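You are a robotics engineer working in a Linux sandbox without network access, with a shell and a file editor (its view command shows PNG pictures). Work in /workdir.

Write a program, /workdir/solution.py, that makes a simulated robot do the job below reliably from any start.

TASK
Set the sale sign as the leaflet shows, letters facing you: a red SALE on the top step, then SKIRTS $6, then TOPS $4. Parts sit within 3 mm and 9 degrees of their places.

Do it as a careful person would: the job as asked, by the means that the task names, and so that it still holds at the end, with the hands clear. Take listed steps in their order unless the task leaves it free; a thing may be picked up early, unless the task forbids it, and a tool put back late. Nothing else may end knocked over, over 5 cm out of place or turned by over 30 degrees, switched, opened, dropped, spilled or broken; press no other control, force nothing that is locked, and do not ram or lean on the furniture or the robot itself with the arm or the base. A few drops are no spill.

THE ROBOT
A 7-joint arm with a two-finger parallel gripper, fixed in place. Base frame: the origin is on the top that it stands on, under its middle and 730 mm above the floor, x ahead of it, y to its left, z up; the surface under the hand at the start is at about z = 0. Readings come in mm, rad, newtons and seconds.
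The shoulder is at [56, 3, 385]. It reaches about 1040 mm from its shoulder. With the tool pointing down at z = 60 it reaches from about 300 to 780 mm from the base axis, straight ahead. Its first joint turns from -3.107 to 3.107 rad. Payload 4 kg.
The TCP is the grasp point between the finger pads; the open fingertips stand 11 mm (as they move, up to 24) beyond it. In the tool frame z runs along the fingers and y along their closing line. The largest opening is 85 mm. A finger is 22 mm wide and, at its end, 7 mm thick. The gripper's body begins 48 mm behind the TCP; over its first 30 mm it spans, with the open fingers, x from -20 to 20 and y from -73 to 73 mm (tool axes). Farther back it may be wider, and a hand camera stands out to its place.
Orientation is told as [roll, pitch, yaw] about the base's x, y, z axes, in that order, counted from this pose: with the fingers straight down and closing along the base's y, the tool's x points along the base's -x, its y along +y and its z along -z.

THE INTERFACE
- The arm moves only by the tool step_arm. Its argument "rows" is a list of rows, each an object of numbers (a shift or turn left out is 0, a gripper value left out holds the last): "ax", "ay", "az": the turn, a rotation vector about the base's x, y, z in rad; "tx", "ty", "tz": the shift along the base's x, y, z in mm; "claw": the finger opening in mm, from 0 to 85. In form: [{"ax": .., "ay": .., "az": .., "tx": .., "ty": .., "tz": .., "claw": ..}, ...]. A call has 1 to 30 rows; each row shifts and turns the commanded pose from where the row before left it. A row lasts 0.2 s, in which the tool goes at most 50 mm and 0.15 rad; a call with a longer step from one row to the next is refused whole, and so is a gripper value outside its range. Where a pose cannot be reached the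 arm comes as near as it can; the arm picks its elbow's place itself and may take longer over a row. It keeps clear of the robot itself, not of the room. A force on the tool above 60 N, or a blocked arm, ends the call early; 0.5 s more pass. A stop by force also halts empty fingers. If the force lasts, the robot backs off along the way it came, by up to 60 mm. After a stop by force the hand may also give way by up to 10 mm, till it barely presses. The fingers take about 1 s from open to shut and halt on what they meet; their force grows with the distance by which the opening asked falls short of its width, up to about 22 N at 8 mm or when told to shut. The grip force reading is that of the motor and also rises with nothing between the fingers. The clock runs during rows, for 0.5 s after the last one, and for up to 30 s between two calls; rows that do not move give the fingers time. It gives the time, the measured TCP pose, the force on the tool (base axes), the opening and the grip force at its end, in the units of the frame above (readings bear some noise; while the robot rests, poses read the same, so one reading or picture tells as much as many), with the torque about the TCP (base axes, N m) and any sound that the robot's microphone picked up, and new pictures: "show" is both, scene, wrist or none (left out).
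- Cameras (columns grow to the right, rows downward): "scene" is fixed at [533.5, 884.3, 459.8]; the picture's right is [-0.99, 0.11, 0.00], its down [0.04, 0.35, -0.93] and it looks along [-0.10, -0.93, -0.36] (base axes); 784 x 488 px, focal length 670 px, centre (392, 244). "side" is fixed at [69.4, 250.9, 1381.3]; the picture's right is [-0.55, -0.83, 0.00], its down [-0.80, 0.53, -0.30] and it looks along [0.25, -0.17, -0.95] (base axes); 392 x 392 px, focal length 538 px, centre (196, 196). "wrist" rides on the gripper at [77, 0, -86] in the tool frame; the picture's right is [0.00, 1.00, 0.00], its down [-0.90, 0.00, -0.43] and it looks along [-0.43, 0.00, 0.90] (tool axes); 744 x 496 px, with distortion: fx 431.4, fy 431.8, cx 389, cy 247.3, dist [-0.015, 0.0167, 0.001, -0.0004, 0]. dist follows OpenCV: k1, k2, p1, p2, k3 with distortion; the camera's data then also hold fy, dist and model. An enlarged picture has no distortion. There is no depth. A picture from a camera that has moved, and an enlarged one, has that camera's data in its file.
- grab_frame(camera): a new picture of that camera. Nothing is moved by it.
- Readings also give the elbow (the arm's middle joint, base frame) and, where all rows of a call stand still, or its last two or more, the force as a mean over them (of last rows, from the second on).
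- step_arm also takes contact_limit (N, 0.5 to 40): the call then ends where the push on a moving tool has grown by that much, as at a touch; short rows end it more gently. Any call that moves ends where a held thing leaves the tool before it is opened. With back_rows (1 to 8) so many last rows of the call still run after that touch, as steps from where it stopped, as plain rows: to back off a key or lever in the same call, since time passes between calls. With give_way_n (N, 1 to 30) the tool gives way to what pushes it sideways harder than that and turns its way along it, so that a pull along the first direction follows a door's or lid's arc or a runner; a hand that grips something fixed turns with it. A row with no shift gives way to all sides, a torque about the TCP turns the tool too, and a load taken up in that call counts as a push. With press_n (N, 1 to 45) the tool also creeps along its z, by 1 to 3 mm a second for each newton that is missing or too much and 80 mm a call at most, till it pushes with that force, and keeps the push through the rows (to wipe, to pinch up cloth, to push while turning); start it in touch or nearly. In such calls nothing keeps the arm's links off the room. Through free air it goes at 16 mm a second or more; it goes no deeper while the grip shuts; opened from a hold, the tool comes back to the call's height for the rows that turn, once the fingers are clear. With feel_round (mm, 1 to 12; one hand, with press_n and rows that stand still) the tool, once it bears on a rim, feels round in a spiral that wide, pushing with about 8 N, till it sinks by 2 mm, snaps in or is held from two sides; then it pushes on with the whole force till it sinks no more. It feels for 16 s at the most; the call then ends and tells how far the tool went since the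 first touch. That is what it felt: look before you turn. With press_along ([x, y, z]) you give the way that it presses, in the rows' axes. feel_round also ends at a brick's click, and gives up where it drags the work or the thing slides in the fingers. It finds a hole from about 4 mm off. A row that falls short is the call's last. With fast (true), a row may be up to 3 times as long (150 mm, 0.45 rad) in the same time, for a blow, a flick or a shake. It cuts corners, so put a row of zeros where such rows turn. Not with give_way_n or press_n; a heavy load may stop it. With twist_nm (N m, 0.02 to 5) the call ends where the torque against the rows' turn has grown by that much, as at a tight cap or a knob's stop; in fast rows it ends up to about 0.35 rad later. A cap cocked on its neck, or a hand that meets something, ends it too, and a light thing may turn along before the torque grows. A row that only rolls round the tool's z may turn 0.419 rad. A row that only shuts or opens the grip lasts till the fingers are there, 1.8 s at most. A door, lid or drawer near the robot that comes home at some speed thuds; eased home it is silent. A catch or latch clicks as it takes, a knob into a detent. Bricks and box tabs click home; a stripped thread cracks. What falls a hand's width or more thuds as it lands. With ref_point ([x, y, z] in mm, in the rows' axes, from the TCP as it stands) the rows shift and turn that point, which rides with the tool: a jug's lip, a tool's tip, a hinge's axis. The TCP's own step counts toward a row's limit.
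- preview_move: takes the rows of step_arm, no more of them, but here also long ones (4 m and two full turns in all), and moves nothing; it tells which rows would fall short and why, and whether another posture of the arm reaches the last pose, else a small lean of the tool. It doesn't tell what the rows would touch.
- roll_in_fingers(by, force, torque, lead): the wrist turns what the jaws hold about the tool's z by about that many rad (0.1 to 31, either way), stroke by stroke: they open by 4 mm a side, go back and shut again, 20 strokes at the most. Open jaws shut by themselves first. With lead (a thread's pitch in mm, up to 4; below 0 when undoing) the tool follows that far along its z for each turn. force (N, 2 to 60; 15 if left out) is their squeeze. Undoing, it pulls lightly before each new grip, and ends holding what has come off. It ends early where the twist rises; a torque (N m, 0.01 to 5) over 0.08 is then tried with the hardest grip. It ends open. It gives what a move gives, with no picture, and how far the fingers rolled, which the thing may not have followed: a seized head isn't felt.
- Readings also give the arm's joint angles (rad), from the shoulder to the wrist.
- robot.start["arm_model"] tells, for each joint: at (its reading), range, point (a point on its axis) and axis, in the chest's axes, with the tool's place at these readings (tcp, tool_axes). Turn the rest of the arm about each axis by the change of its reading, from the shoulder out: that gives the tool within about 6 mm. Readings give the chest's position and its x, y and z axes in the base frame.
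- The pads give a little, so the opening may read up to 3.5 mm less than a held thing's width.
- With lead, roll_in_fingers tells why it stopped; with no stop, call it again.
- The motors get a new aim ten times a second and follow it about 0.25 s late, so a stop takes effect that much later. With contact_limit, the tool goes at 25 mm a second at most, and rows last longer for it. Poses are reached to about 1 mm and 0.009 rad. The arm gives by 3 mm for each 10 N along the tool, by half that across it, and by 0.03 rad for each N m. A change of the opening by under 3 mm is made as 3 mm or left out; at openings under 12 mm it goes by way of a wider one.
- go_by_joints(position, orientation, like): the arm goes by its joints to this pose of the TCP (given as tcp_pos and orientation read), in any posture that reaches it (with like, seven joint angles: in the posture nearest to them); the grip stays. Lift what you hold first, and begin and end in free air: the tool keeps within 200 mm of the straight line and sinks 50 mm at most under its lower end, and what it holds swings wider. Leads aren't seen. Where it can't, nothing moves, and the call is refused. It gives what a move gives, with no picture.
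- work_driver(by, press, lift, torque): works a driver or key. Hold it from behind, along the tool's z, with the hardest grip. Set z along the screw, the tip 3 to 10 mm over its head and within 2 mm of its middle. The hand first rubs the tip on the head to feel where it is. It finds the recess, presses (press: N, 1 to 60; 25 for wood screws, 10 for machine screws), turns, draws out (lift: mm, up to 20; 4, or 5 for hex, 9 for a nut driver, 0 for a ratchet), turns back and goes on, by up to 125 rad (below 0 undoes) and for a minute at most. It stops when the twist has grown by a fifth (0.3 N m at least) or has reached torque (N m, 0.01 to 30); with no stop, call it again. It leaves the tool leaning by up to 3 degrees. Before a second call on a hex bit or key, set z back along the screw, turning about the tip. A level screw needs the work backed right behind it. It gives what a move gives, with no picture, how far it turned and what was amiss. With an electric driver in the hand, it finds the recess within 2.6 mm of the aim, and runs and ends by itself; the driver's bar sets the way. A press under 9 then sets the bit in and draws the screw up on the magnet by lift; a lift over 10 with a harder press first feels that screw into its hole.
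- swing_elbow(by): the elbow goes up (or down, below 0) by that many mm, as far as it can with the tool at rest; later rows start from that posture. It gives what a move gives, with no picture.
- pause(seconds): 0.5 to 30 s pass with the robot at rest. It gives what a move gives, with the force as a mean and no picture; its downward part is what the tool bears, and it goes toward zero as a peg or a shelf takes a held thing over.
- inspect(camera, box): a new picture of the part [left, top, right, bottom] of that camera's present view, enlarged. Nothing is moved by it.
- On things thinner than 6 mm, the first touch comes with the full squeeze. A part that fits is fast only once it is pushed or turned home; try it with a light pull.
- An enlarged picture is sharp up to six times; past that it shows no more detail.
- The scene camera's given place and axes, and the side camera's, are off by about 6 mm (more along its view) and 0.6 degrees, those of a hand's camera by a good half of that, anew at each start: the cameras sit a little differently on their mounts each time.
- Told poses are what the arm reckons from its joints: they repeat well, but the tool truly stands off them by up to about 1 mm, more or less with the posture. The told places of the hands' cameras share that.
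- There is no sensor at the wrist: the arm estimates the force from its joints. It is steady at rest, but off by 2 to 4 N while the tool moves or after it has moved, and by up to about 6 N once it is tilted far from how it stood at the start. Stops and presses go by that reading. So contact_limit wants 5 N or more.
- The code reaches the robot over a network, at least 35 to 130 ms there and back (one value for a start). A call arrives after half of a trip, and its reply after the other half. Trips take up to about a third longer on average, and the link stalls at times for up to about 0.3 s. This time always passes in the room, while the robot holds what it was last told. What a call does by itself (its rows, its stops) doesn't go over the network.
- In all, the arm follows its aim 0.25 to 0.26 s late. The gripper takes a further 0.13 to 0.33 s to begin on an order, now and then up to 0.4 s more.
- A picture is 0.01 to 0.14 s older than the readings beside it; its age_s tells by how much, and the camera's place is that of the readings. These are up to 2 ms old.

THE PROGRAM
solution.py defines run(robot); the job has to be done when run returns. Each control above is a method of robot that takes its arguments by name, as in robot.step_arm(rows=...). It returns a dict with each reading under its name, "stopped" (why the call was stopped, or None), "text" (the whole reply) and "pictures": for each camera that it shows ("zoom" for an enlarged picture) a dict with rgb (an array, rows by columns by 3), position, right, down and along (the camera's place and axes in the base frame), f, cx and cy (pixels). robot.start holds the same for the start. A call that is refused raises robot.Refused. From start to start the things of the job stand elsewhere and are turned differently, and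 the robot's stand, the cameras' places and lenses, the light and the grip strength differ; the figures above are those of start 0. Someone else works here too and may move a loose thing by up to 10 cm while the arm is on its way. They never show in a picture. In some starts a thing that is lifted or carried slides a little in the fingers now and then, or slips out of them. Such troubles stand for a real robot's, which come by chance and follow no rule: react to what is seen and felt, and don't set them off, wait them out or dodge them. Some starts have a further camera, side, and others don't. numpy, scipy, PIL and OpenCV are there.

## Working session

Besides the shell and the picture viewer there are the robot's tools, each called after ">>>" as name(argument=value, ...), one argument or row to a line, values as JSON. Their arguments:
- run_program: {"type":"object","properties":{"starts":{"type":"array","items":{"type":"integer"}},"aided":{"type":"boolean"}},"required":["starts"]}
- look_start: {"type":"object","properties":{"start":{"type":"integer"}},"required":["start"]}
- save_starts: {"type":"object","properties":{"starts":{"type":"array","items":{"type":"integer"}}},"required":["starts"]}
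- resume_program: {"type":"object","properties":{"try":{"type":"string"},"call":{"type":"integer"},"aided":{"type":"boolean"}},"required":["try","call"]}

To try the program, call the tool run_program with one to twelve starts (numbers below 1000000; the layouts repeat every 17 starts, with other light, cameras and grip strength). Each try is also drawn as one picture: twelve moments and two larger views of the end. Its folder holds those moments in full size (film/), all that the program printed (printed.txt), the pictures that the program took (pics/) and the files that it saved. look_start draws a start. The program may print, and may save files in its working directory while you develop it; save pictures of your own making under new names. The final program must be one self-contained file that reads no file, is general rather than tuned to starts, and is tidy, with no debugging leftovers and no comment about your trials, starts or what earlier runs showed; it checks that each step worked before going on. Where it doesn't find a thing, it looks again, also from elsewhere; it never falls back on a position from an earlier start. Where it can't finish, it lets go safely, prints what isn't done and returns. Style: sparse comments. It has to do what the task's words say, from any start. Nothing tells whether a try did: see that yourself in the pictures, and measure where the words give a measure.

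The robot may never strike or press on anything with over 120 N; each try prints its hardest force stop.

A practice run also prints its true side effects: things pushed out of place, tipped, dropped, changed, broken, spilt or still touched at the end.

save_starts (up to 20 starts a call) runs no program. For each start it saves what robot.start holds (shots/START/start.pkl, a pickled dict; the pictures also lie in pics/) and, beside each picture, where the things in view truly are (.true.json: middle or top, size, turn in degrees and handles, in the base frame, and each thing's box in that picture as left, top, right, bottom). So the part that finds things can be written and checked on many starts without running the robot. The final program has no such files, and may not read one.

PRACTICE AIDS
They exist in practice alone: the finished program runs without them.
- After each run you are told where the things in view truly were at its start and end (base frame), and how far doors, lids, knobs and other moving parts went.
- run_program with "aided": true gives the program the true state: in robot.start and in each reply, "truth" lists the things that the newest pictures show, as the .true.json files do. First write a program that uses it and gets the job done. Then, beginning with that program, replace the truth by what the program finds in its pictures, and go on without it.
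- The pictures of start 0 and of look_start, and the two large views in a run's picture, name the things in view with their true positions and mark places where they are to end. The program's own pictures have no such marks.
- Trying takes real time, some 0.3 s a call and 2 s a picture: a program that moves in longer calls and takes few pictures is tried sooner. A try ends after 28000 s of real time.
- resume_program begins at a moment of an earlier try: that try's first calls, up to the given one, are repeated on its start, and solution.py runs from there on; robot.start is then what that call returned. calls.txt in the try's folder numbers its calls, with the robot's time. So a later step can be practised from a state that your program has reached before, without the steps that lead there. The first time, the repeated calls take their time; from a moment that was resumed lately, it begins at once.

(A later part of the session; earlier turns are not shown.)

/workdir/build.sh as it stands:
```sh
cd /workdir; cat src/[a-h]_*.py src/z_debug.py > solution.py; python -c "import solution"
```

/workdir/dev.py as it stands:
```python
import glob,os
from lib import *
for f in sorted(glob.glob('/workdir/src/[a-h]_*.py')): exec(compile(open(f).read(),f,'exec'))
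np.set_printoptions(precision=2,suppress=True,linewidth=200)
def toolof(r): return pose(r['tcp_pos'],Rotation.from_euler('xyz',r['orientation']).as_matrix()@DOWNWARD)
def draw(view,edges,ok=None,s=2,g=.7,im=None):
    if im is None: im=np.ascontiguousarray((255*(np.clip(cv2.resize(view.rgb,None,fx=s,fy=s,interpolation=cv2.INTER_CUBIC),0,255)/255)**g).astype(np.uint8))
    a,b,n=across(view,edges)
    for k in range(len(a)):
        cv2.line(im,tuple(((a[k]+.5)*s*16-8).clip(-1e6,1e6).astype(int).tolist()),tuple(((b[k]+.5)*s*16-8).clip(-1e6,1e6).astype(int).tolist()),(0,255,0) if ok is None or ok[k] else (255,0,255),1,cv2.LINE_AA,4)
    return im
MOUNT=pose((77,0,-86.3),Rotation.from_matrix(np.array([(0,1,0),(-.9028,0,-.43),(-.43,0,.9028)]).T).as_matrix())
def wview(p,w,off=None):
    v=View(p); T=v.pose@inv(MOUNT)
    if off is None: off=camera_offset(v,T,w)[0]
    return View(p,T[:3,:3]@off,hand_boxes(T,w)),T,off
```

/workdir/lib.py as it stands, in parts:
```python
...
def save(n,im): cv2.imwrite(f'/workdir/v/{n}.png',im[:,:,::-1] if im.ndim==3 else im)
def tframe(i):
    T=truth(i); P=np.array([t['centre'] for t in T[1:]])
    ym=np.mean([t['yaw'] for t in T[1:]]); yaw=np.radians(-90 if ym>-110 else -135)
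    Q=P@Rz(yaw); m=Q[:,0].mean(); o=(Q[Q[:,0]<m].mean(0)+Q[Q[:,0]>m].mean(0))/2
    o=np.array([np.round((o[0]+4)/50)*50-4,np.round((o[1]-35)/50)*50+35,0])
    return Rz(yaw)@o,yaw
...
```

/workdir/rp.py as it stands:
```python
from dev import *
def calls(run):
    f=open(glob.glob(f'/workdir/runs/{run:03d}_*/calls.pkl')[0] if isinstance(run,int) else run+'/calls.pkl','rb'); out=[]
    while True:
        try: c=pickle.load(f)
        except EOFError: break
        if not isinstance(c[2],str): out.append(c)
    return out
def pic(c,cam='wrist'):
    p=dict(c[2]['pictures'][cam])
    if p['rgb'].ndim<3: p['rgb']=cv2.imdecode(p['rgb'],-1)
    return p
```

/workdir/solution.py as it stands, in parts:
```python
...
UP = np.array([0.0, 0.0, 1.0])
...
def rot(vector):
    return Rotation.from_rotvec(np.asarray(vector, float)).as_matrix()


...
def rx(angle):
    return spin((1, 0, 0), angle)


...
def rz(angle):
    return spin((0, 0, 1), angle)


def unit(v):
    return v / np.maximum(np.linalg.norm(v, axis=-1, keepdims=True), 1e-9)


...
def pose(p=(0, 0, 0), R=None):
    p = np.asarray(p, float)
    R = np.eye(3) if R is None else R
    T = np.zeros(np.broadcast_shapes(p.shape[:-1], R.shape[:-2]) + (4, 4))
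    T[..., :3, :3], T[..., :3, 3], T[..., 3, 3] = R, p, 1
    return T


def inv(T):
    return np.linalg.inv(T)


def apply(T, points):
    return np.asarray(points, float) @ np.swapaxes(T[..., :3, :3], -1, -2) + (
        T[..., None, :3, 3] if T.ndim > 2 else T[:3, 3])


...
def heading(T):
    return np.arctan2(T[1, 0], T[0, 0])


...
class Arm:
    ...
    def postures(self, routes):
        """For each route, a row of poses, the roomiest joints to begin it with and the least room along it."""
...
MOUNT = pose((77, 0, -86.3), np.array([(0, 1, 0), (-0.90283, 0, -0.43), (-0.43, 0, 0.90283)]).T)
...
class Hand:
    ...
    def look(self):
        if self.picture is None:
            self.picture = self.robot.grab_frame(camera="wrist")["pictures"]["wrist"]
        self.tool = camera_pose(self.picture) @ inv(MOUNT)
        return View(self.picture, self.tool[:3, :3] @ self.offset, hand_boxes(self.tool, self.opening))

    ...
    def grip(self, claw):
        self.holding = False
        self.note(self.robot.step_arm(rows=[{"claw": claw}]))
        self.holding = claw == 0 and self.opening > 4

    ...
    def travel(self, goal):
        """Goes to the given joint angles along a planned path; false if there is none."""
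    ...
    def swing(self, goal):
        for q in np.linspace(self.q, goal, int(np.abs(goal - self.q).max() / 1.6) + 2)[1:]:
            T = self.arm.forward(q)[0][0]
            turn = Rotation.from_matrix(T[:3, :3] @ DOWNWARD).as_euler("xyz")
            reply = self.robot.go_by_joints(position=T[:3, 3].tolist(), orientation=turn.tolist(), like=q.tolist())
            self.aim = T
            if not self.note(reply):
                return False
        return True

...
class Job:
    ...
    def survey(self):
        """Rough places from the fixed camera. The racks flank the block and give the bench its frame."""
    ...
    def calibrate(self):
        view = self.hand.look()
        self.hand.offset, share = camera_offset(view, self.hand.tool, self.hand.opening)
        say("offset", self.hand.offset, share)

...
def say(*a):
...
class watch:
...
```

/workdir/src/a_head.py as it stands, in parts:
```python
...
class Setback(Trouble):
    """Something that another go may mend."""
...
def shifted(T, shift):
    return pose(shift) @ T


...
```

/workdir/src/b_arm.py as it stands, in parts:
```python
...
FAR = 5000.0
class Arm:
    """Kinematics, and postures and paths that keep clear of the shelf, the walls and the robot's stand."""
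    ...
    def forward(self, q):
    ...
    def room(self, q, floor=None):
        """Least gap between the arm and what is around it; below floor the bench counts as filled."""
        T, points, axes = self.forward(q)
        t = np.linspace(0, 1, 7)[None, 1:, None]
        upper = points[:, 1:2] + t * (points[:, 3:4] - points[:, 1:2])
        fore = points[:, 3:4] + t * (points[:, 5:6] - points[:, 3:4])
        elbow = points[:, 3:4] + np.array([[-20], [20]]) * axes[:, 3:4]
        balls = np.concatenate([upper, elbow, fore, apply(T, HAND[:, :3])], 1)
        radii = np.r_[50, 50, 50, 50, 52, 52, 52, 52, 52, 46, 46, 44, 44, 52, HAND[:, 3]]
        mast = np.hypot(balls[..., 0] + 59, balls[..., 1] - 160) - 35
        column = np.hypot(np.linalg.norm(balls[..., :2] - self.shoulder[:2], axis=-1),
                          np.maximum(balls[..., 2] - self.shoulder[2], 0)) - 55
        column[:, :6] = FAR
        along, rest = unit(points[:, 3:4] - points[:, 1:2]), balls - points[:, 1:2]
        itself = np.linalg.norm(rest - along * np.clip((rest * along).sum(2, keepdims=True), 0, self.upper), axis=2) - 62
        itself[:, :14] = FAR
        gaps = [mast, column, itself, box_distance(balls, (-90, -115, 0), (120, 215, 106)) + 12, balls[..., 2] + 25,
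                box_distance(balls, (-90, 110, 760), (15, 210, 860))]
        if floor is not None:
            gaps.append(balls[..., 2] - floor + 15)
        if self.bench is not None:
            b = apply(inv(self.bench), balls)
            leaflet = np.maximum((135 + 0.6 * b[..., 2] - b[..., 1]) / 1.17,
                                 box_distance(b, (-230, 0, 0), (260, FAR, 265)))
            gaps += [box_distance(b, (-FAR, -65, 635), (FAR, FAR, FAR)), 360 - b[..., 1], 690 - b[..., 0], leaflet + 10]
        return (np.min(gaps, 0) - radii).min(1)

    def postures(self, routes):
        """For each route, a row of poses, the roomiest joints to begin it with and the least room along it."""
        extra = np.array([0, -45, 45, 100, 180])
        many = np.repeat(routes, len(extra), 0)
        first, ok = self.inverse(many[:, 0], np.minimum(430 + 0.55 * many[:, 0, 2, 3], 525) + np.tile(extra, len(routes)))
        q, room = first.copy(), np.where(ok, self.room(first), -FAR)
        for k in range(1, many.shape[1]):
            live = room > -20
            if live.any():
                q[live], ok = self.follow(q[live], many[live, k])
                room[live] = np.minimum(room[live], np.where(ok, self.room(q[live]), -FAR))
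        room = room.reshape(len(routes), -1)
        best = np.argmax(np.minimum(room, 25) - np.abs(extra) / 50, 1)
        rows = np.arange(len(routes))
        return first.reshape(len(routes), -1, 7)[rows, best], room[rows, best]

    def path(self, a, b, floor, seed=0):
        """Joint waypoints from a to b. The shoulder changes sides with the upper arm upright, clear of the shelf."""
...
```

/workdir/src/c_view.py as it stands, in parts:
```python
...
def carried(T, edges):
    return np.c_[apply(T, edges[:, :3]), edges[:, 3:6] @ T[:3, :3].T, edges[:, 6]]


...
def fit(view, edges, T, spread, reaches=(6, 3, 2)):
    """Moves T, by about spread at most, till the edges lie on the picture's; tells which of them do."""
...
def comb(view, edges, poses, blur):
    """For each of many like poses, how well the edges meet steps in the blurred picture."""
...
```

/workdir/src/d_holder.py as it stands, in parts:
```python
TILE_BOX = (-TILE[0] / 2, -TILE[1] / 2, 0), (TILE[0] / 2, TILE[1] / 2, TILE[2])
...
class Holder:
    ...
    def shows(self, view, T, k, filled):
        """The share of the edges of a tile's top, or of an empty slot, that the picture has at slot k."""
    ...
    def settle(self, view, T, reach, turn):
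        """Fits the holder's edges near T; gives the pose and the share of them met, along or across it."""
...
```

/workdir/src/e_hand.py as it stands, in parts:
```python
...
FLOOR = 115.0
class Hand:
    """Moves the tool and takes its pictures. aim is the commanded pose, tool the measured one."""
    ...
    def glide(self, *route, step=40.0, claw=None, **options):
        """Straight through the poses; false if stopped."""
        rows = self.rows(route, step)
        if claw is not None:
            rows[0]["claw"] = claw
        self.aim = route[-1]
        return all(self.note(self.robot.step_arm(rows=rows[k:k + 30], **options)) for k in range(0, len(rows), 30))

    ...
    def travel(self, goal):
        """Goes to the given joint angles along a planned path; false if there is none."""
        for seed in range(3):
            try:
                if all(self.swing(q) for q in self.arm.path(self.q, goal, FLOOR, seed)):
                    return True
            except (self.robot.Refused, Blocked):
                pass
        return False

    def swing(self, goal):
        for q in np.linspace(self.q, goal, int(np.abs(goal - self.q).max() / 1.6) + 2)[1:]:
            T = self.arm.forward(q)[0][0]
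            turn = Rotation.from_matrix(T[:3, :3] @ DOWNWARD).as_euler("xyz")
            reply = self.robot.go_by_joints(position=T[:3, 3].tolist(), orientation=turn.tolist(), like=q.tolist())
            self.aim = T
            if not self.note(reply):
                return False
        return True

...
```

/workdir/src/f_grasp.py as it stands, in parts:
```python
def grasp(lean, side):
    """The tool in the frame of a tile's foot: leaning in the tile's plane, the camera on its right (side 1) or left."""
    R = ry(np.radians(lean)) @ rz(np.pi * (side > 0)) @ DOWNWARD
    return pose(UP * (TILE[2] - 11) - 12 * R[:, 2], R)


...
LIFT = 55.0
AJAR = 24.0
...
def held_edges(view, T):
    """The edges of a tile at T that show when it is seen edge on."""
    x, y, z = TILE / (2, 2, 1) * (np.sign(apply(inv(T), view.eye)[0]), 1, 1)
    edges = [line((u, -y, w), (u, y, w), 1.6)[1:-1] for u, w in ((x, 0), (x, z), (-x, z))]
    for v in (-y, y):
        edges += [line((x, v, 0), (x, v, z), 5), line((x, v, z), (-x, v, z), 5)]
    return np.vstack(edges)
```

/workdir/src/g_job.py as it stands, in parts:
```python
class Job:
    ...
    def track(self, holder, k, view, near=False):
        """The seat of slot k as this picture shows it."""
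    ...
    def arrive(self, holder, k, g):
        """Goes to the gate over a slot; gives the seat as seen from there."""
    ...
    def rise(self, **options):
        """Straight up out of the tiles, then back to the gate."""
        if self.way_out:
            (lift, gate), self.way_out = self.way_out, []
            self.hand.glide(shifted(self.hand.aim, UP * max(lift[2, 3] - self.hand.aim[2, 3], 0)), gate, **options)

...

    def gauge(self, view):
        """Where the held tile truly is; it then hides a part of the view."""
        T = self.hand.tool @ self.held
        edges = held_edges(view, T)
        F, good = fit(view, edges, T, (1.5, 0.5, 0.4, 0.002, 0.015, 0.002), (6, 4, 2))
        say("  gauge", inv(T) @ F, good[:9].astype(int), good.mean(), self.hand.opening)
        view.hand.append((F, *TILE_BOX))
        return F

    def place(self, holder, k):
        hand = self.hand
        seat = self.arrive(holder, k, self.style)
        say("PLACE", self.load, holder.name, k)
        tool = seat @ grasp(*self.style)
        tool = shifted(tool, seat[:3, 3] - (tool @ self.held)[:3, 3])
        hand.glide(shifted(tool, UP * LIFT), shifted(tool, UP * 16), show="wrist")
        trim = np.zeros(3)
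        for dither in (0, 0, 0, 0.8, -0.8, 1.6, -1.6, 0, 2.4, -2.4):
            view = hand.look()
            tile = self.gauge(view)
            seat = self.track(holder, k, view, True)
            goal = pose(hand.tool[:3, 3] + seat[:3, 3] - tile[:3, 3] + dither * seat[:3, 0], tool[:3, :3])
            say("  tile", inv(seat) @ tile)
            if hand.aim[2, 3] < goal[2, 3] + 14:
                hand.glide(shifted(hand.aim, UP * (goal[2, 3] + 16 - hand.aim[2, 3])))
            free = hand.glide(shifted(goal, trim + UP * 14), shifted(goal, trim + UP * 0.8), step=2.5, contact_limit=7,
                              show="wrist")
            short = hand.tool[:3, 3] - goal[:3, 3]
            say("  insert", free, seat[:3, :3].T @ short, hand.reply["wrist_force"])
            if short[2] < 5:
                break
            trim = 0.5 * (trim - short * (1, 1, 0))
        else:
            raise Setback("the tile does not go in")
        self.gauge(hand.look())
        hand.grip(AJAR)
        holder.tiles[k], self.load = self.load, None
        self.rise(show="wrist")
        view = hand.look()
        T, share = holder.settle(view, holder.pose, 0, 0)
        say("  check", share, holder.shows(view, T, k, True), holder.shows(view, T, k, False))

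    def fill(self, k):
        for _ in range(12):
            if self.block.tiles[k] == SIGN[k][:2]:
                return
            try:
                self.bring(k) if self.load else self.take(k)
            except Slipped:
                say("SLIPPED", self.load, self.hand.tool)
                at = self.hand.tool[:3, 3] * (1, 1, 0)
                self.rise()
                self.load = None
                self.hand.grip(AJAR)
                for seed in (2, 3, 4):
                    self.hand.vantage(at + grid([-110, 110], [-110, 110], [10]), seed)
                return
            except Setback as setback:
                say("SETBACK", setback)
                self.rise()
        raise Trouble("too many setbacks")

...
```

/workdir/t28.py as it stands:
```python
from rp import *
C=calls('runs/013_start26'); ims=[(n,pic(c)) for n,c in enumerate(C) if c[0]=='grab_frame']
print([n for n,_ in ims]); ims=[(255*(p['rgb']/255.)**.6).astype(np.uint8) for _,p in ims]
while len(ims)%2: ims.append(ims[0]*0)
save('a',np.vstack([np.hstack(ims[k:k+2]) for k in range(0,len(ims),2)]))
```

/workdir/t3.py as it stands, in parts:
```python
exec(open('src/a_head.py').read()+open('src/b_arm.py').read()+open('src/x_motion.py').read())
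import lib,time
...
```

View /workdir/v/a.png

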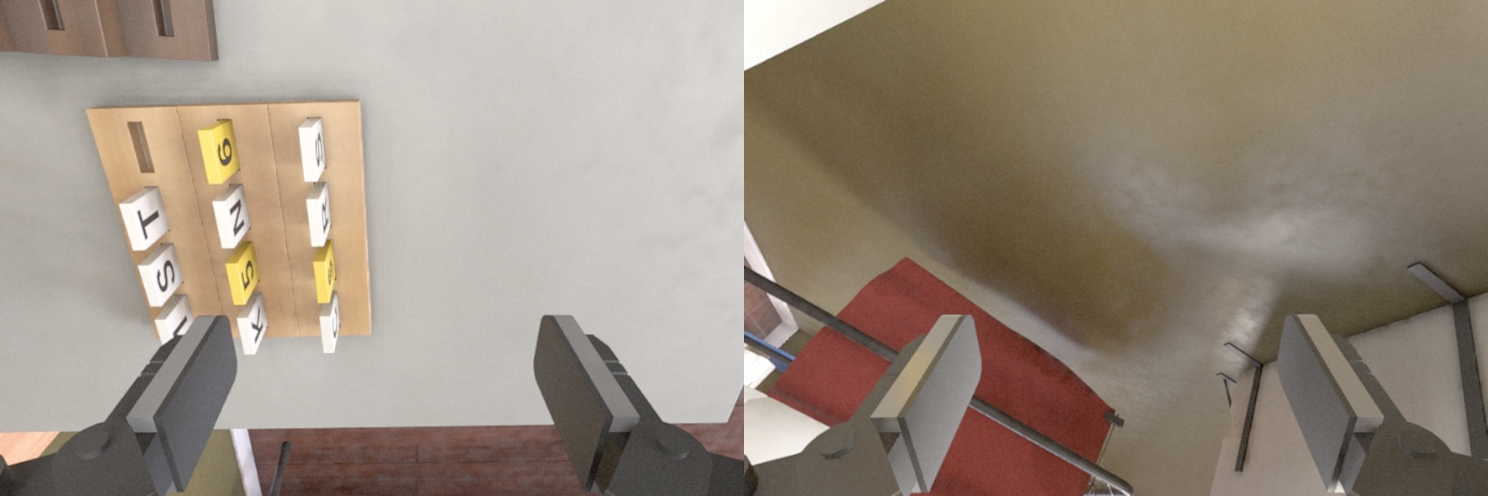

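```bash
cd /workdir && sh build.sh && sed -i 's#max() / 1.6) + 2#max() / 0.45) + 2#' solution.py && cat >> solution.py <<'E'

def run(robot):
    job = Job(watch(robot)); job.survey(); job.calibrate(); hand = job.hand; B = hand.arm.bench
    hand.grip(0)
    say("bench", B, B[:3,3], heading(B))
    rng = np.random.default_rng(0)
    for eye, target in (((20,-60,330),(450,120,640)), ((200,40,330),(450,150,640)), ((-100,-200,400),(200,100,620))):
        eye, target = apply(B, eye), apply(B, target)
        z = unit(target - eye); cands = []
        for roll in np.radians(np.arange(0, 360, 15)):
            x = unit(np.cross(z, UP)); R = np.array([x, np.cross(z, x), z]).T @ rz(roll)
            for _ in range(20): cands.append(pose(eye + rng.normal(0, 50, 3), R @ rot(rng.normal(0, .12, 3)) @ rx(-.2)) @ inv(MOUNT))
        q, room = hand.arm.postures(np.array(cands)[:, None])
        say("room", room.max())
        if room.max() > 15:
            k = np.argmax(np.minimum(room, 40) - 3 * np.abs(q - hand.q).max(1))
            say("ok", hand.travel(q[k]))
            hand.look(); say("pic")
E
```

```text
(no output)
```

>>> run_program(
  starts=[26],
  aided=true,
)

```text
start 26: the program ran to its end; ended at 122 s after 70 calls; force stops 0; side effects: none; picture: runs/014_start26/film.png
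truly, at the start (base frame, mm): sign block middle [395.0, 158.0, 28.0], turned -94.0 degrees; letter tile middle [255.0, -133.0, 27.0], turned -89.0 degrees; letter tile middle [313.0, -132.0, 27.0], turned -89.0 degrees; letter tile middle [314.0, -175.0, 27.0], turned -89.0 degrees; letter tile middle [371.0, -131.0, 27.0], turned -89.0 degrees; letter tile middle [388.0, 476.0, 27.0], turned -90.0 degrees; letter tile middle [330.0, 518.0, 27.0], turned -90.0 degrees; letter tile middle [388.0, 519.0, 27.0], turned -90.0 degrees; letter tile middle [272.0, 432.0, 27.0], turned -90.0 degrees; letter tile middle [256.0, -219.0, 27.0], turned -89.0 degrees; letter tile middle [272.0, 389.0, 27.0], turned -90.0 degrees; price tile middle [312.0, -89.0, 27.0], turned -89.0 degrees; price tile middle [330.0, 389.0, 27.0], turned -90.0 degrees; letter tile middle [388.0, 433.0, 27.0], turned -90.0 degrees; letter tile middle [254.0, -90.0, 27.0], turned -89.0 degrees; letter tile middle [372.0, -174.0, 27.0], turned -89.0 degrees
truly, at the end (base frame, mm): sign block middle [395.0, 158.0, 28.0], turned -94.0 degrees; letter tile middle [255.0, -133.0, 27.0], turned -89.0 degrees; letter tile middle [313.0, -132.0, 27.0], turned -89.0 degrees; letter tile middle [314.0, -175.0, 27.0], turned -89.0 degrees; letter tile middle [371.0, -131.0, 27.0], turned -89.0 degrees; letter tile middle [388.0, 476.0, 27.0], turned -90.0 degrees; letter tile middle [330.0, 518.0, 27.0], turned -90.0 degrees; letter tile middle [388.0, 519.0, 27.0], turned -90.0 degrees; letter tile middle [272.0, 432.0, 27.0], turned -90.0 degrees; letter tile middle [256.0, -219.0, 27.0], turned -89.0 degrees; letter tile middle [272.0, 389.0, 27.0], turned -90.0 degrees; price tile middle [312.0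, -89.0, 27.0], turned -89.0 degrees; price tile middle [330.0, 389.0, 27.0], turned -90.0 degrees; letter tile middle [388.0, 433.0, 27.0], turned -90.0 degrees; letter tile middle [254.0, -90.0, 27.0], turned -89.0 degrees; letter tile middle [372.0, -174.0, 27.0], turned -89.0 degrees
```

```bash
cd /workdir && sh build.sh; grep -v elbow runs/014_start26/log.txt; sed -i 's/013_/014_/' t28.py; python t28.py
```

```text
0 0s offset [-1.71  1.18 -1.04] 0.86
1 6s bench [326.34 136.37 0.00 | -0.0 -0.0 -92.0] [326.34 136.37   0.  ] -1.61
1 6s room 92.96
20 44s REFUSED go_by_joints it found no way there; nothing moved
27 58s REFUSED go_by_joints it found no way there; nothing moved
35 74s REFUSED go_by_joints it found no way there; nothing moved
35 74s ok False
36 74s pic
36 74s room 99.64
43 87s REFUSED go_by_joints it found no way there; nothing moved
51 101s REFUSED go_by_joints it found no way there; nothing moved
58 114s REFUSED go_by_joints it found no way there; nothing moved
58 114s ok False
59 114s pic
59 114s room 67.87
63 122s ok True
64 122s pic
[36, 59, 64]
```

View /workdir/v/a.png

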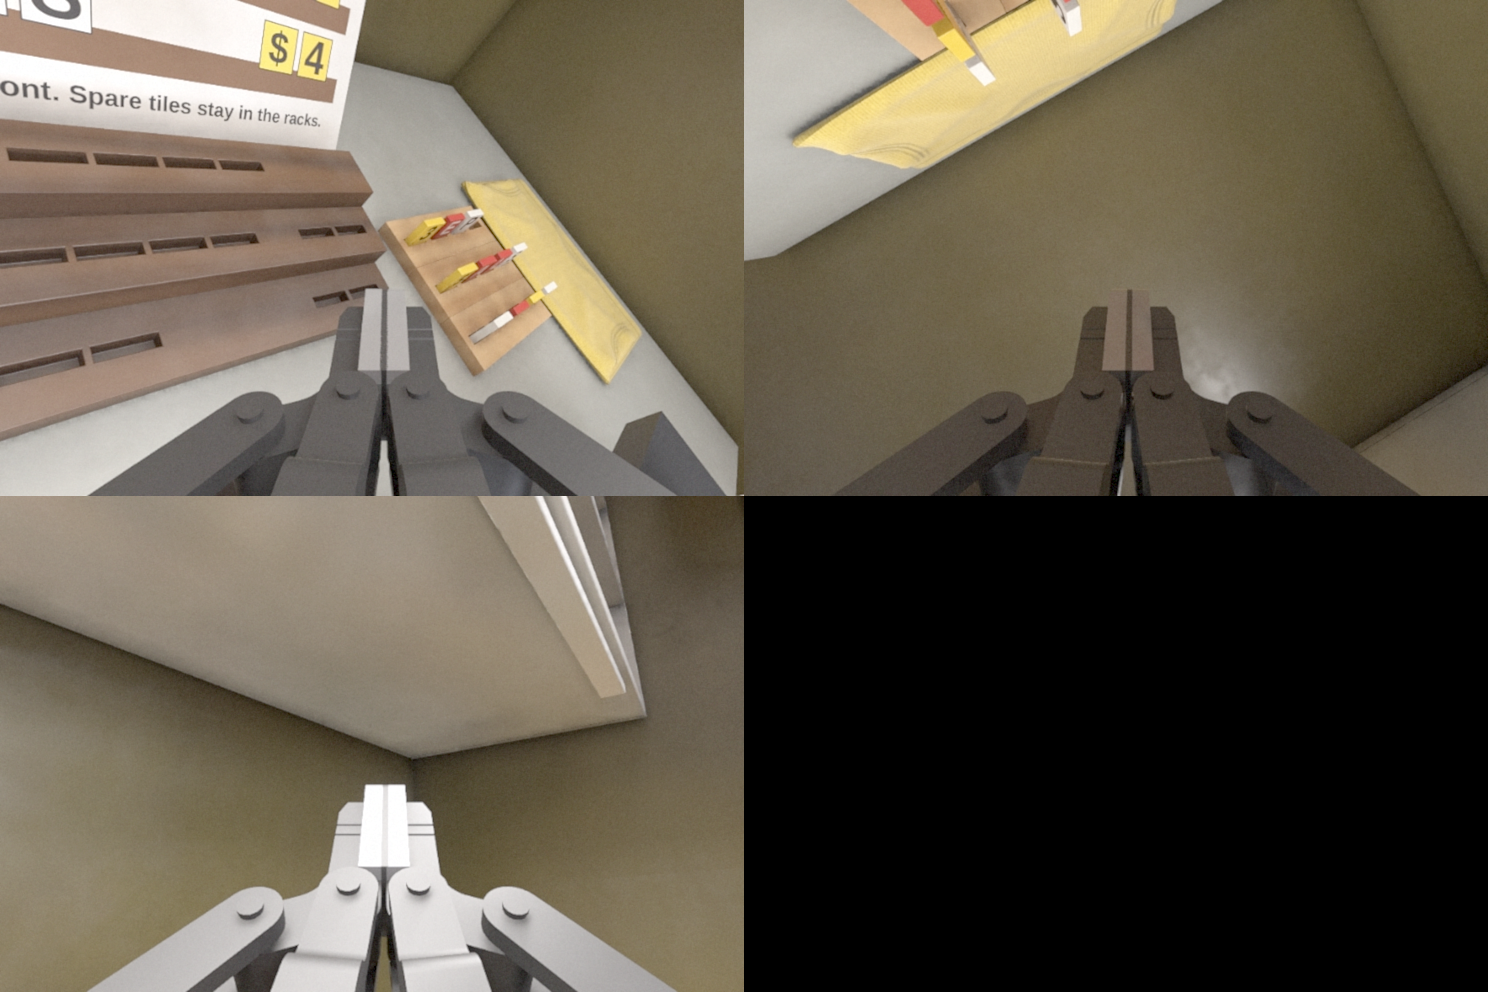

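```bash
cd /workdir && cat > t29.py <<'E'
from rp import *
C=calls('runs/014_start26'); p=pic(C[64]); P=tp(9)
o,yaw=tframe(9); B=pose(o,rz(yaw)); print(o,yaw)
c=dict(p); eye=apply(inv(B),p['position']); print('eye',eye)
def R(uv): return ray(c,uv)@B[:3,:3]
def on(uv,ax,val): r=R(uv); return eye+r*(val-eye[ax])/r[ax]
print('corner on y=365',on((413,262),1,365),'on x=695',on((413,262),0,695))
z=on((413,262),1,365)[2]
print('back edge', on((0,108),2,z),'front corner',on((646,220),2,z), 'front', on((612,80),2,z))
print('strip back-bottom', on((603,201),2,z), on((478,0),2,z))
for dz in (10,15,20,25,30): print(dz,'strip', on((603,201),2,z-dz), on((624,197),2,z-dz), on((535,0),2,z-dz))
im=p['rgb'][0:240,460:700]; save('a',cv2.resize((255*(im/255.)**.8).astype(np.uint8),None,fx=3.5,fy=3.5,interpolation=cv2.INTER_CUBIC))
C=calls('runs/011_start26'); arm=Arm(C[0][2])
for n in (12,13,14,15,16,17):
    q=np.array(C[n][2]['joint angles']); print(n,apply(inv(B),C[n][2]['elbow']),apply(inv(B),arm.forward(q)[1][0,[1,3,5]]).ravel())
E
python t29.py
```

```text
[335. 154.   0.] -1.5707963267948966
eye [-51.2 -77.9 423.5]
corner on y=365 [664.67 365.   647.48] on x=695 [695.   383.77 656.97]
back edge [ 18.63 376.23 647.48] front corner [667.93 -44.85 647.48] front [286.53 -57.73 647.48]
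strip back-bottom [549.71  -6.01 647.48] [154.55  -2.72 647.48]
10 strip [522.88  -9.22 637.48] [524.58 -32.96 637.48] [165.1  -33.64 637.48]
15 strip [509.46 -10.82 632.48] [511.12 -34.01 632.48] [160.04 -34.67 632.48]
20 strip [496.05 -12.42 627.48] [497.67 -35.06 627.48] [154.99 -35.71 627.48]
25 strip [482.63 -14.03 622.48] [484.22 -36.11 622.48] [149.93 -36.74 622.48]
30 strip [469.22 -15.63 617.48] [470.76 -37.16 617.48] [144.88 -37.78 617.48]
12 [114.9 109.9 552. ] [ 159.43 -274.22  384.7   115.27  109.68  551.68  410.94    6.14  524.19]
13 [338.   45.9 585. ] [ 158.89 -277.45  384.7   337.88   46.44  585.39  470.47 -232.04  524.01]
14 [387.1  19.  577. ] [ 158.48 -278.13  384.7   386.73   19.2   576.35  464.46 -285.41  567.98]
15 [397.    9.9 577. ] [ 158.37 -278.28  384.7   396.68   10.6   576.99  458.69 -296.22  546.76]
16 [394.9  13.1 575. ] [ 158.39 -278.25  384.7   395.49   13.29  574.49  456.03 -295.1   563.29]
17 [408.   12.  558.9] [ 158.3  -278.37  384.7   408.24   11.95  559.25  454.01 -298.73  542.54]
```

View /workdir/v/a.png

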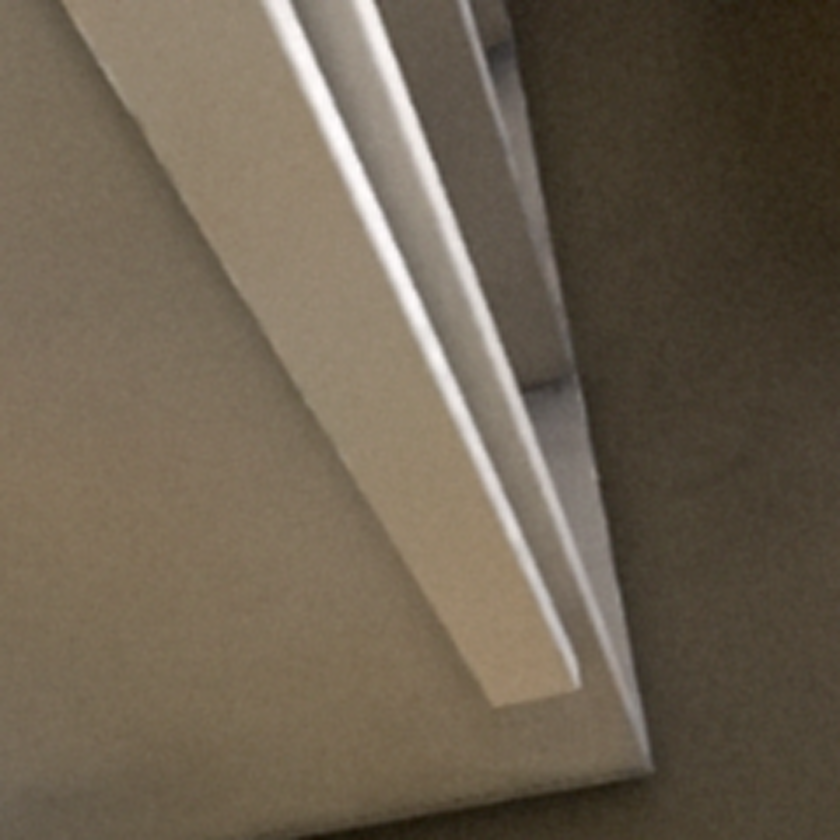

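```bash
cd /workdir && cat > t30.py <<'E'
from rp import *
out=[]
for run in sorted(glob.glob('runs/01[01]_*')):
    C=calls(run); arm=Arm(C[0][2]); q0=None
    for n,(nm,k,r) in enumerate(C):
        if nm=='go_by_joints':
            q=np.array(k['like']); g=np.array(r['joint angles'])
            if q[1]>0.8: out.append((arm.forward(g)[1][0,3,2]-arm.forward(q)[1][0,3,2],arm.forward(g)[1][0,3,2],np.abs(q-g).max(),*q,*q0[[1]],int(run[5:8])*100+int(run.split('start')[1]),n,bool(r['stopped'])))
        if 'joint angles' in r: q0=np.array(r['joint angles'])
out=np.array(out); print(len(out),np.percentile(out[:,0],[1,10,50,90,99]))
print(out[np.argsort(-out[:,0])[:12]]); print(out[np.argsort(-out[:,8])[:16]]); print(out[np.argsort(-out[:,6])[:6]])
E
python t30.py
```

```text
724 [-9.84 -0.87 16.44 22.68 28.33]
[[  53.44  585.39    0.33   -0.82    1.2     1.92    2.3    -0.83    1.95   -1.29    1.15 1126.     13.      1.  ]
 [  45.04  576.99    0.31   -0.82    1.2     1.92    2.3    -0.83    1.95   -1.29    1.08 1126.     15.      1.  ]
 [  43.42  576.34    0.14   -1.26    1.2     2.25    2.46   -0.85    1.97   -0.27    1.14 1121.      6.      0.  ]
 [  39.8   573.21    0.13   -1.42    1.2     2.28    2.47   -0.77    1.97   -0.08    1.16 1128.      9.      0.  ]
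 [  36.47  575.19    0.1    -0.48    1.18    1.72    1.92   -0.88    1.88   -0.22    1.15 1117.      8.      0.  ]
 [  35.37  566.85    0.12   -1.32    1.2     2.14    2.36   -0.97    1.97   -0.35    1.1  1124.      6.      0.  ]
 [  28.81  510.99    0.09    1.69    1.32    2.17    2.06   -0.86    1.69    2.86    1.13 1117.    343.      0.  ]
 [  28.33  559.28    0.08   -0.61    1.2     1.93    2.26   -0.82    1.83    1.11    1.09 1122.      9.      0.  ]
 [  28.3   555.44    0.09    0.55    1.21    1.72    2.46   -1.1     1.13    2.65    1.16 1117.    279.      0.  ]
 [  28.11  555.48    0.09    0.56    1.21    1.72    2.46   -1.1     1.13    2.65    1.15 1127.    284.      0.  ]
 [  27.87  552.7     0.09    1.56    1.22    1.59    2.1    -1.18    1.21    2.8     1.14 1118.    322.      0.  ]
 [  27.75  555.63    0.09    1.09    1.21    1.78    2.46   -1.17    1.35    2.89    1.14 1123.    285.      0.  ]]
[[  23.48  555.3     0.07   -1.55    1.2     2.07    2.33   -0.88    2.     -0.26    1.1  1130.     11.      0.  ]
 [  23.33  554.36    0.08    0.79    1.2     2.12    2.34   -1.03    1.99    1.53    1.15 1123.      7.      0.  ]
 [  27.22  558.11    0.09    0.79    1.2     2.1     2.32   -1.06    1.98    1.5     1.13 1122.     11.      0.  ]
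 [  24.69  555.48    0.08    0.86    1.2     2.11    2.33   -1.07    1.98    1.45    1.15 1002.     10.      0.  ]
 [  35.37  566.85    0.12   -1.32    1.2     2.14    2.36   -0.97    1.97   -0.35    1.1  1124.      6.      0.  ]
 [  39.8   573.21    0.13   -1.42    1.2     2.28    2.47   -0.77    1.97   -0.08    1.16 1128.      9.      0.  ]
 [  43.42  576.34    0.14   -1.26    1.2     2.25    2.46   -0.85    1.97   -0.27    1.14 1121.      6.      0.  ]
 [  15.3   546.17    0.05   -1.02    1.21    2.37    2.37   -0.76    1.96   -0.82    1.28 1118.      7.      0.  ]
 [  19.18  552.63    0.06   -0.47    1.2     2.04    2.41   -0.73    1.96    0.15    1.12 1123.      5.      0.  ]
 [  45.04  576.99    0.31   -0.82    1.2     1.92    2.3    -0.83    1.95   -1.29    1.08 1126.     15.      1.  ]
 [  27.29  559.25    0.27   -0.82    1.2     1.92    2.3    -0.83    1.95   -1.29    1.09 1126.     17.      1.  ]
 [  53.44  585.39    0.33   -0.82    1.2     1.92    2.3    -0.83    1.95   -1.29    1.15 1126.     13.      1.  ]
 [  21.31  549.27    0.08    0.58    1.21    1.56    1.48   -1.      1.92    0.22    1.09 1117.      9.      0.  ]
 [  19.3   553.57    0.06   -0.55    1.19    2.1     2.47   -0.62    1.91    0.31    1.12 1002.      8.      0.  ]
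 [  17.73  546.63    0.05   -0.77    1.21    1.75    1.89   -0.9     1.9    -1.59    1.13 1126.     18.      0.  ]
 [  16.43  547.9     0.05   -1.36    1.2     2.07    2.36   -0.94    1.9    -1.23    1.15 1003.      5.      0.  ]]
[[   3.1   529.03    0.01    0.83    1.21    1.4     2.51   -0.81    0.75   -1.13    1.14 1127.     24.      0.  ]
 [  -2.76  622.12    0.03    0.71    0.95    1.09    2.51   -0.42    0.5    -1.64    1.18 1117.     19.      0.  ]
 [  19.77  549.34    0.06   -0.43    1.2     1.53    2.49   -1.09    1.75    0.52    1.21 1130.    288.      0.  ]
 [  25.17  551.63    0.07    0.9     1.21    1.54    2.48   -0.87    0.92    2.11    1.06 1127.    230.      0.  ]
 [  22.21  551.64    0.07   -0.4     1.2     1.64    2.48   -1.08    1.7     0.5     1.16 1130.    309.      0.  ]
 [  25.73  551.98    0.07    0.89    1.21    1.54    2.48   -0.87    0.92    2.11    1.08 1117.    230.      0.  ]]
```

```bash
cd /workdir && cat > ed.py <<'E'
def sub(f,a,b,n=1):
    f='/workdir/src/'+f; s=open(f).read(); assert s.count(a)>=1,(f,a); open(f,'w').write(s.replace(a,b) if n==0 else s.replace(a,b,n))
def between(f,a,b,new):
    f='/workdir/src/'+f; s=open(f).read(); i=s.index(a); j=s.index(b,i) if b else len(s); open(f,'w').write(s[:i]+new+s[j:])
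E
python - <<'E'
from ed import *
sub('b_arm.py','(-FAR, -65, 635)','(-FAR, -65, 605)')
sub('b_arm.py','extra = np.array([0, -45, 45, 100, 180])','extra = np.array([0, -45, -100, 45, 100, 180])')
sub('b_arm.py','np.where(ok, self.room(first), -FAR)','np.where(ok & (np.abs(first[:, 5]) < 1.86), self.room(first), -FAR)')
between('e_hand.py','        for seed in range(3):','    def swing','''        for seed in range(3):
            try:
                return all(self.swing(q) for q in self.arm.path(self.q, goal, FLOOR, seed))
            except (self.robot.Refused, Blocked):
                pass
        return False

''')
sub('f_grasp.py','((x, 0), (x, z), (-x, z))','((x, 1), (x, z), (-x, z))')
between('g_job.py','    def gauge','    def fill','''    def gauge(self, view):
        """Where the held tile truly is, for it may have slid down; it then hides a part of the view."""
        T = self.hand.tool @ self.held
        edges, slides = held_edges(view, T), np.arange(-3, 12, 0.5)
        marks = comb(view, edges[:9], T @ pose(-slides[:, None] * UP), 1.0)
        slide = slides[np.argmax(marks - 0.012 * np.abs(slides))]
        if abs(slide) > 1.2:
            self.held = self.held @ pose(-slide * UP)
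            T = self.hand.tool @ self.held
        F, good = fit(view, edges, T, (1.0, 0.5, 0.6, 0.002, 0.015, 0.002), (4, 3, 2))
        say("  gauge", slide, inv(T) @ F, good[:9].astype(int), good.mean(), self.hand.opening)
        view.hand.append((F, *TILE_BOX))
        return F

    def place(self, holder, k):
        hand = self.hand
        seat = self.arrive(holder, k, self.style)
        say("PLACE", self.load, holder.name, k)
        tool = seat @ grasp(*self.style)
        tool = shifted(tool, seat[:3, 3] - (tool @ self.held)[:3, 3])
        hand.glide(shifted(tool, UP * LIFT), shifted(tool, UP * 17), show="wrist")
        trim = np.zeros(3)
        for n in range(20):
            view = hand.look()
            tile = self.gauge(view)
            seat = self.track(holder, k, view, True)
            say("  tile", inv(seat) @ tile)
            if tile[2, 3] < seat[2, 3] + 4:
                break
            dither = 0.3 * n ** 0.5 * np.array([1.6 * np.sin(2.4 * n), np.cos(2.4 * n), 0])
            goal = pose(hand.tool[:3, 3] + seat[:3, 3] - tile[:3, 3] + seat[:3, :3] @ dither, tool[:3, :3])
            if hand.aim[2, 3] < goal[2, 3] + 14:
                hand.glide(shifted(hand.aim, UP * (goal[2, 3] + 16 - hand.aim[2, 3])))
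            free = hand.glide(shifted(goal, trim + UP * 14), shifted(goal, trim + UP * 0.8), step=2.5, contact_limit=7,
                              show="wrist")
            say("  insert", free, seat[:3, :3].T @ (hand.tool[:3, 3] - goal[:3, 3]), hand.reply["wrist_force"])
            trim = 0.5 * (trim - (hand.tool[:3, 3] - goal[:3, 3]) * (1, 1, 0))
        else:
            raise Setback("the tile does not go in")
        hand.grip(AJAR)
        holder.tiles[k], self.load = self.load, None
        self.rise(show="wrist")
        view = hand.look()
        T, share = holder.settle(view, holder.pose, 0, 0)
        say("  check", share, holder.shows(view, T, k, True), holder.shows(view, T, k, False))

''')
E
cat > t31.py <<'E'
from rp import *
import re,sys
for run in sorted(glob.glob('runs/011_*')):
    C=calls(run); L=open(run+'/log.txt').read().split('\n')
    off=np.array([float(x) for x in re.findall(r'\[(.*?)\]',L[0])[0].split()])
    res=[];g=None; job=Job.__new__(Job); job.hand=Hand.__new__(Hand); globals()['say']=lambda *a:0
    for l in L:
        if 'TAKE' in l: g=eval(re.findall(r'\(-?\d+, -?1\)',l)[0]); job.held=inv(grasp(*g))
        if 'gauge' in l:
            n=int(l.split()[0]); r=C[n][2]
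            v,T,_=wview(pic(C[n]),8,off); job.hand.tool=T
            F=job.gauge(v); c=apply(F,(0,0,22))
            tr=[t['centre'] for m in (n,n-1) for t in C[m][2].get('truth',[]) if np.linalg.norm(c-t['centre'])<15]
            if tr:
                d=F[:3,:3].T@(c-tr[0]); res.append(d)
                if abs(d[2])>2 or abs(d[0])>2.2: print('   ',n,g,d,(grasp(*g)@job.held)[2,3])
    res=np.array(res); print(run[-7:],len(res),np.median(res,0),'sd',res.std(0))
E
python t31.py 2>&1 | tail -60
```

```text
Traceback (most recent call last):
  File "/workdir/t31.py", line 12, in <module>
    F=job.gauge(v); c=apply(F,(0,0,22))
  File "/workdir/src/g_job.py", line 172, in gauge
    say("  gauge", slide, inv(T) @ F, good[:9].astype(int), good.mean(), self.hand.opening)
    ^^^
NameError: name 'say' is not defined. Did you mean: 'ray'?
```

```bash
cd /workdir && echo 'def say(*a): pass' >> dev.py && sed -i 's/job.hand=Hand.__new__(Hand);/job.hand=Hand.__new__(Hand); job.hand.opening=8;/' t31.py && python t31.py 2>&1 | tail -50
```

```text
    261 (0, 1) [-2.01  1.01 -2.47] -9.0
    263 (0, 1) [-2.21  0.68 -1.62] -9.0
    267 (0, 1) [-1.76  0.46 -2.22] -9.0
    272 (0, 1) [-1.18  0.34 -2.23] -9.0
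    274 (0, 1) [-1.93  0.4  -2.49] -9.0
    283 (0, 1) [-2.24  0.84 -1.45] -9.0
    287 (0, 1) [-2.44  0.78 -1.75] -9.0
    291 (0, 1) [-1.6   0.24 -2.57] -9.0
    296 (0, 1) [-2.16  0.96 -2.32] -9.0
    298 (0, 1) [-1.23  0.82 -2.14] -9.0
    305 (0, 1) [-2.34  0.71 -1.54] -9.0
    315 (0, 1) [-1.43  0.88 -2.59] -9.0
    320 (0, 1) [-2.45  0.77 -1.99] -9.0
    322 (0, 1) [-1.52  0.54 -2.18] -9.0
start25 138 [-1.55  0.71 -1.68] sd [0.46 0.35 0.62]
    76 (0, 1) [-2.61  0.29 -0.32] 0.0
    80 (0, 1) [-2.54 -0.06  0.07] 0.0
    216 (0, 1) [-2.35  0.66  0.12] 0.0
    233 (16, 1) [-2.82 -0.11 -0.11] 0.0
    235 (16, 1) [-2.44  0.14  0.51] 0.0
    237 (16, 1) [-2.41 -0.79  0.43] 0.0
    278 (0, 1) [-2.65 -0.24 -0.25] -2.5
start26 60 [-1.66 -0.23  0.18] sd [0.49 0.34 0.44]
    48 (16, 1) [-2.56  0.31 -0.18] 0.0
    53 (16, 1) [-2.26 -0.65  1.71] 2.5
    63 (8, 1) [-2.38 -0.81 -0.63] 0.0
    68 (8, 1) [-2.3  -0.68 -1.49] -1.500000000000007
    114 (0, 1) [-0.17 -0.28 -2.09] -1.5
    143 (0, 1) [-1.28 -0.39 -2.23] -1.5
    146 (0, 1) [-1.    0.06 -2.03] -1.5
    173 (0, 1) [-1.92 -0.84 -2.24] -1.5
    175 (0, 1) [-1.55 -0.29 -2.39] -1.5
    218 (16, 1) [-2.8   0.14 -0.11] 0.0
start27 61 [-0.97 -0.18 -0.79] sd [1.04 0.48 0.82]
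    207 (0, 1) [-0.51  0.2  -5.34] -5.0
    209 (0, 1) [-0.28  0.25 -5.7 ] -5.0
    210 (0, 1) [-0.05  0.68 -5.51] -5.0
    232 (24, 1) [-0.39 -0.07 -3.91] -4.000000000000007
    234 (24, 1) [ 0.1   0.52 -3.69] -4.000000000000007
start28 65 [-0.54  0.48 -0.25] sd [0.46 0.31 1.43]
start29 60 [-0.82 -0.13  0.08] sd [0.37 0.38 0.46]
    28 (16, 1) [-2.45 -0.11 -0.76] 0.0
    58 (0, 1) [-2.26  0.15 -0.54] 0.0
    84 (0, 1) [-0.16 -0.62 -7.06] -6.0
    86 (0, 1) [ -0.06   0.06 -11.29] -10.0
    88 (0, 1) [-0.78  0.02 -8.36] -7.0
    89 (0, 1) [ 0.77 -0.41 -8.01] -7.0
    232 (24, 1) [-3.67 -0.94 -0.31] -7.105427357601002e-15
    244 (0, 1) [-2.36 -0.3  -0.58] 0.0
start30 69 [-1.39 -0.16 -0.88] sd [0.63 0.42 1.94]
```

```bash
cd /workdir && cat > t32.py <<'E'
from rp import *
import re,sys
ims=[]
for a in sys.argv[1:]:
    st,n,lean,side,sl=a.split(','); run='runs/011_start'+st; C=calls(run); L=open(run+'/log.txt').readline()
    off=np.array([float(x) for x in re.findall(r'\[(.*?)\]',L)[0].split()])
    v,T,_=wview(pic(C[int(n)]),8,off); H=T@inv(grasp(int(lean),int(side)))@pose((0,0,-float(sl)))
    e=held_edges(v,H); ims.append(draw(v,carried(H,e[:9]),g=.6)[330:930,650:910])
save('a',np.vstack([np.hstack(ims[k:k+5]) for k in range(0,len(ims),5)]))
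E
python t32.py 28,205,0,1,0 28,207,0,1,0 28,232,24,1,0 30,84,0,1,0 30,86,0,1,0 27,51,16,1,0 27,53,16,1,0 25,80,0,1,4.5 25,85,0,1,8 18,249,-16,-1,0
```

```text
Traceback (most recent call last):
  File "/workdir/t32.py", line 7, in <module>
    v,T,_=wview(pic(C[int(n)]),8,off); H=T@inv(grasp(int(lean),int(side)))@pose((0,0,-float(sl)))
                ~~~^^^^^^^^^^^
  File "/workdir/rp.py", line 10, in pic
    p=dict(c[2]['pictures'][cam])
           ~~~~~~~~~~~~~~~~^^^^^
KeyError: 'wrist'
```

View /workdir/v/a.png

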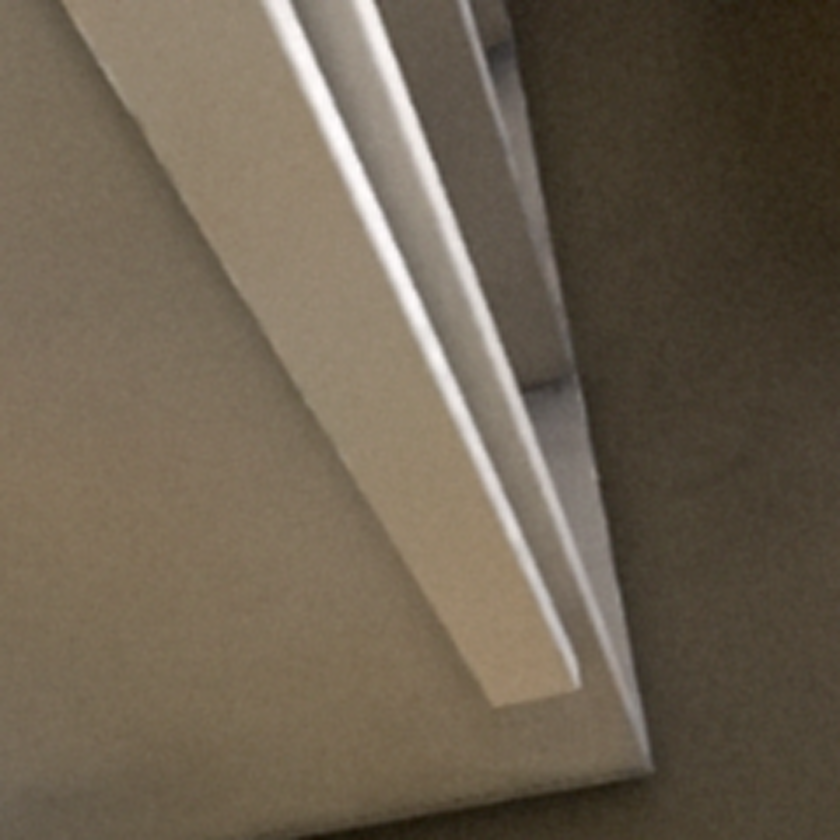

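```bash
cd /workdir && sed -i "s/    v,T,_=wview(pic(C\[int(n)\])/    n=max(m for m in range(int(n)+1) if C[m][2].get('pictures'))\n    v,T,_=wview(pic(C[int(n)])/" t32.py && python t32.py 28,205,0,1,0 28,207,0,1,0 28,232,24,1,0 30,84,0,1,0 30,86,0,1,0 27,48,16,1,0 27,53,16,1,0 25,80,0,1,4.5 25,85,0,1,8 27,238,-32,-1,0
```

```text
(no output)
```

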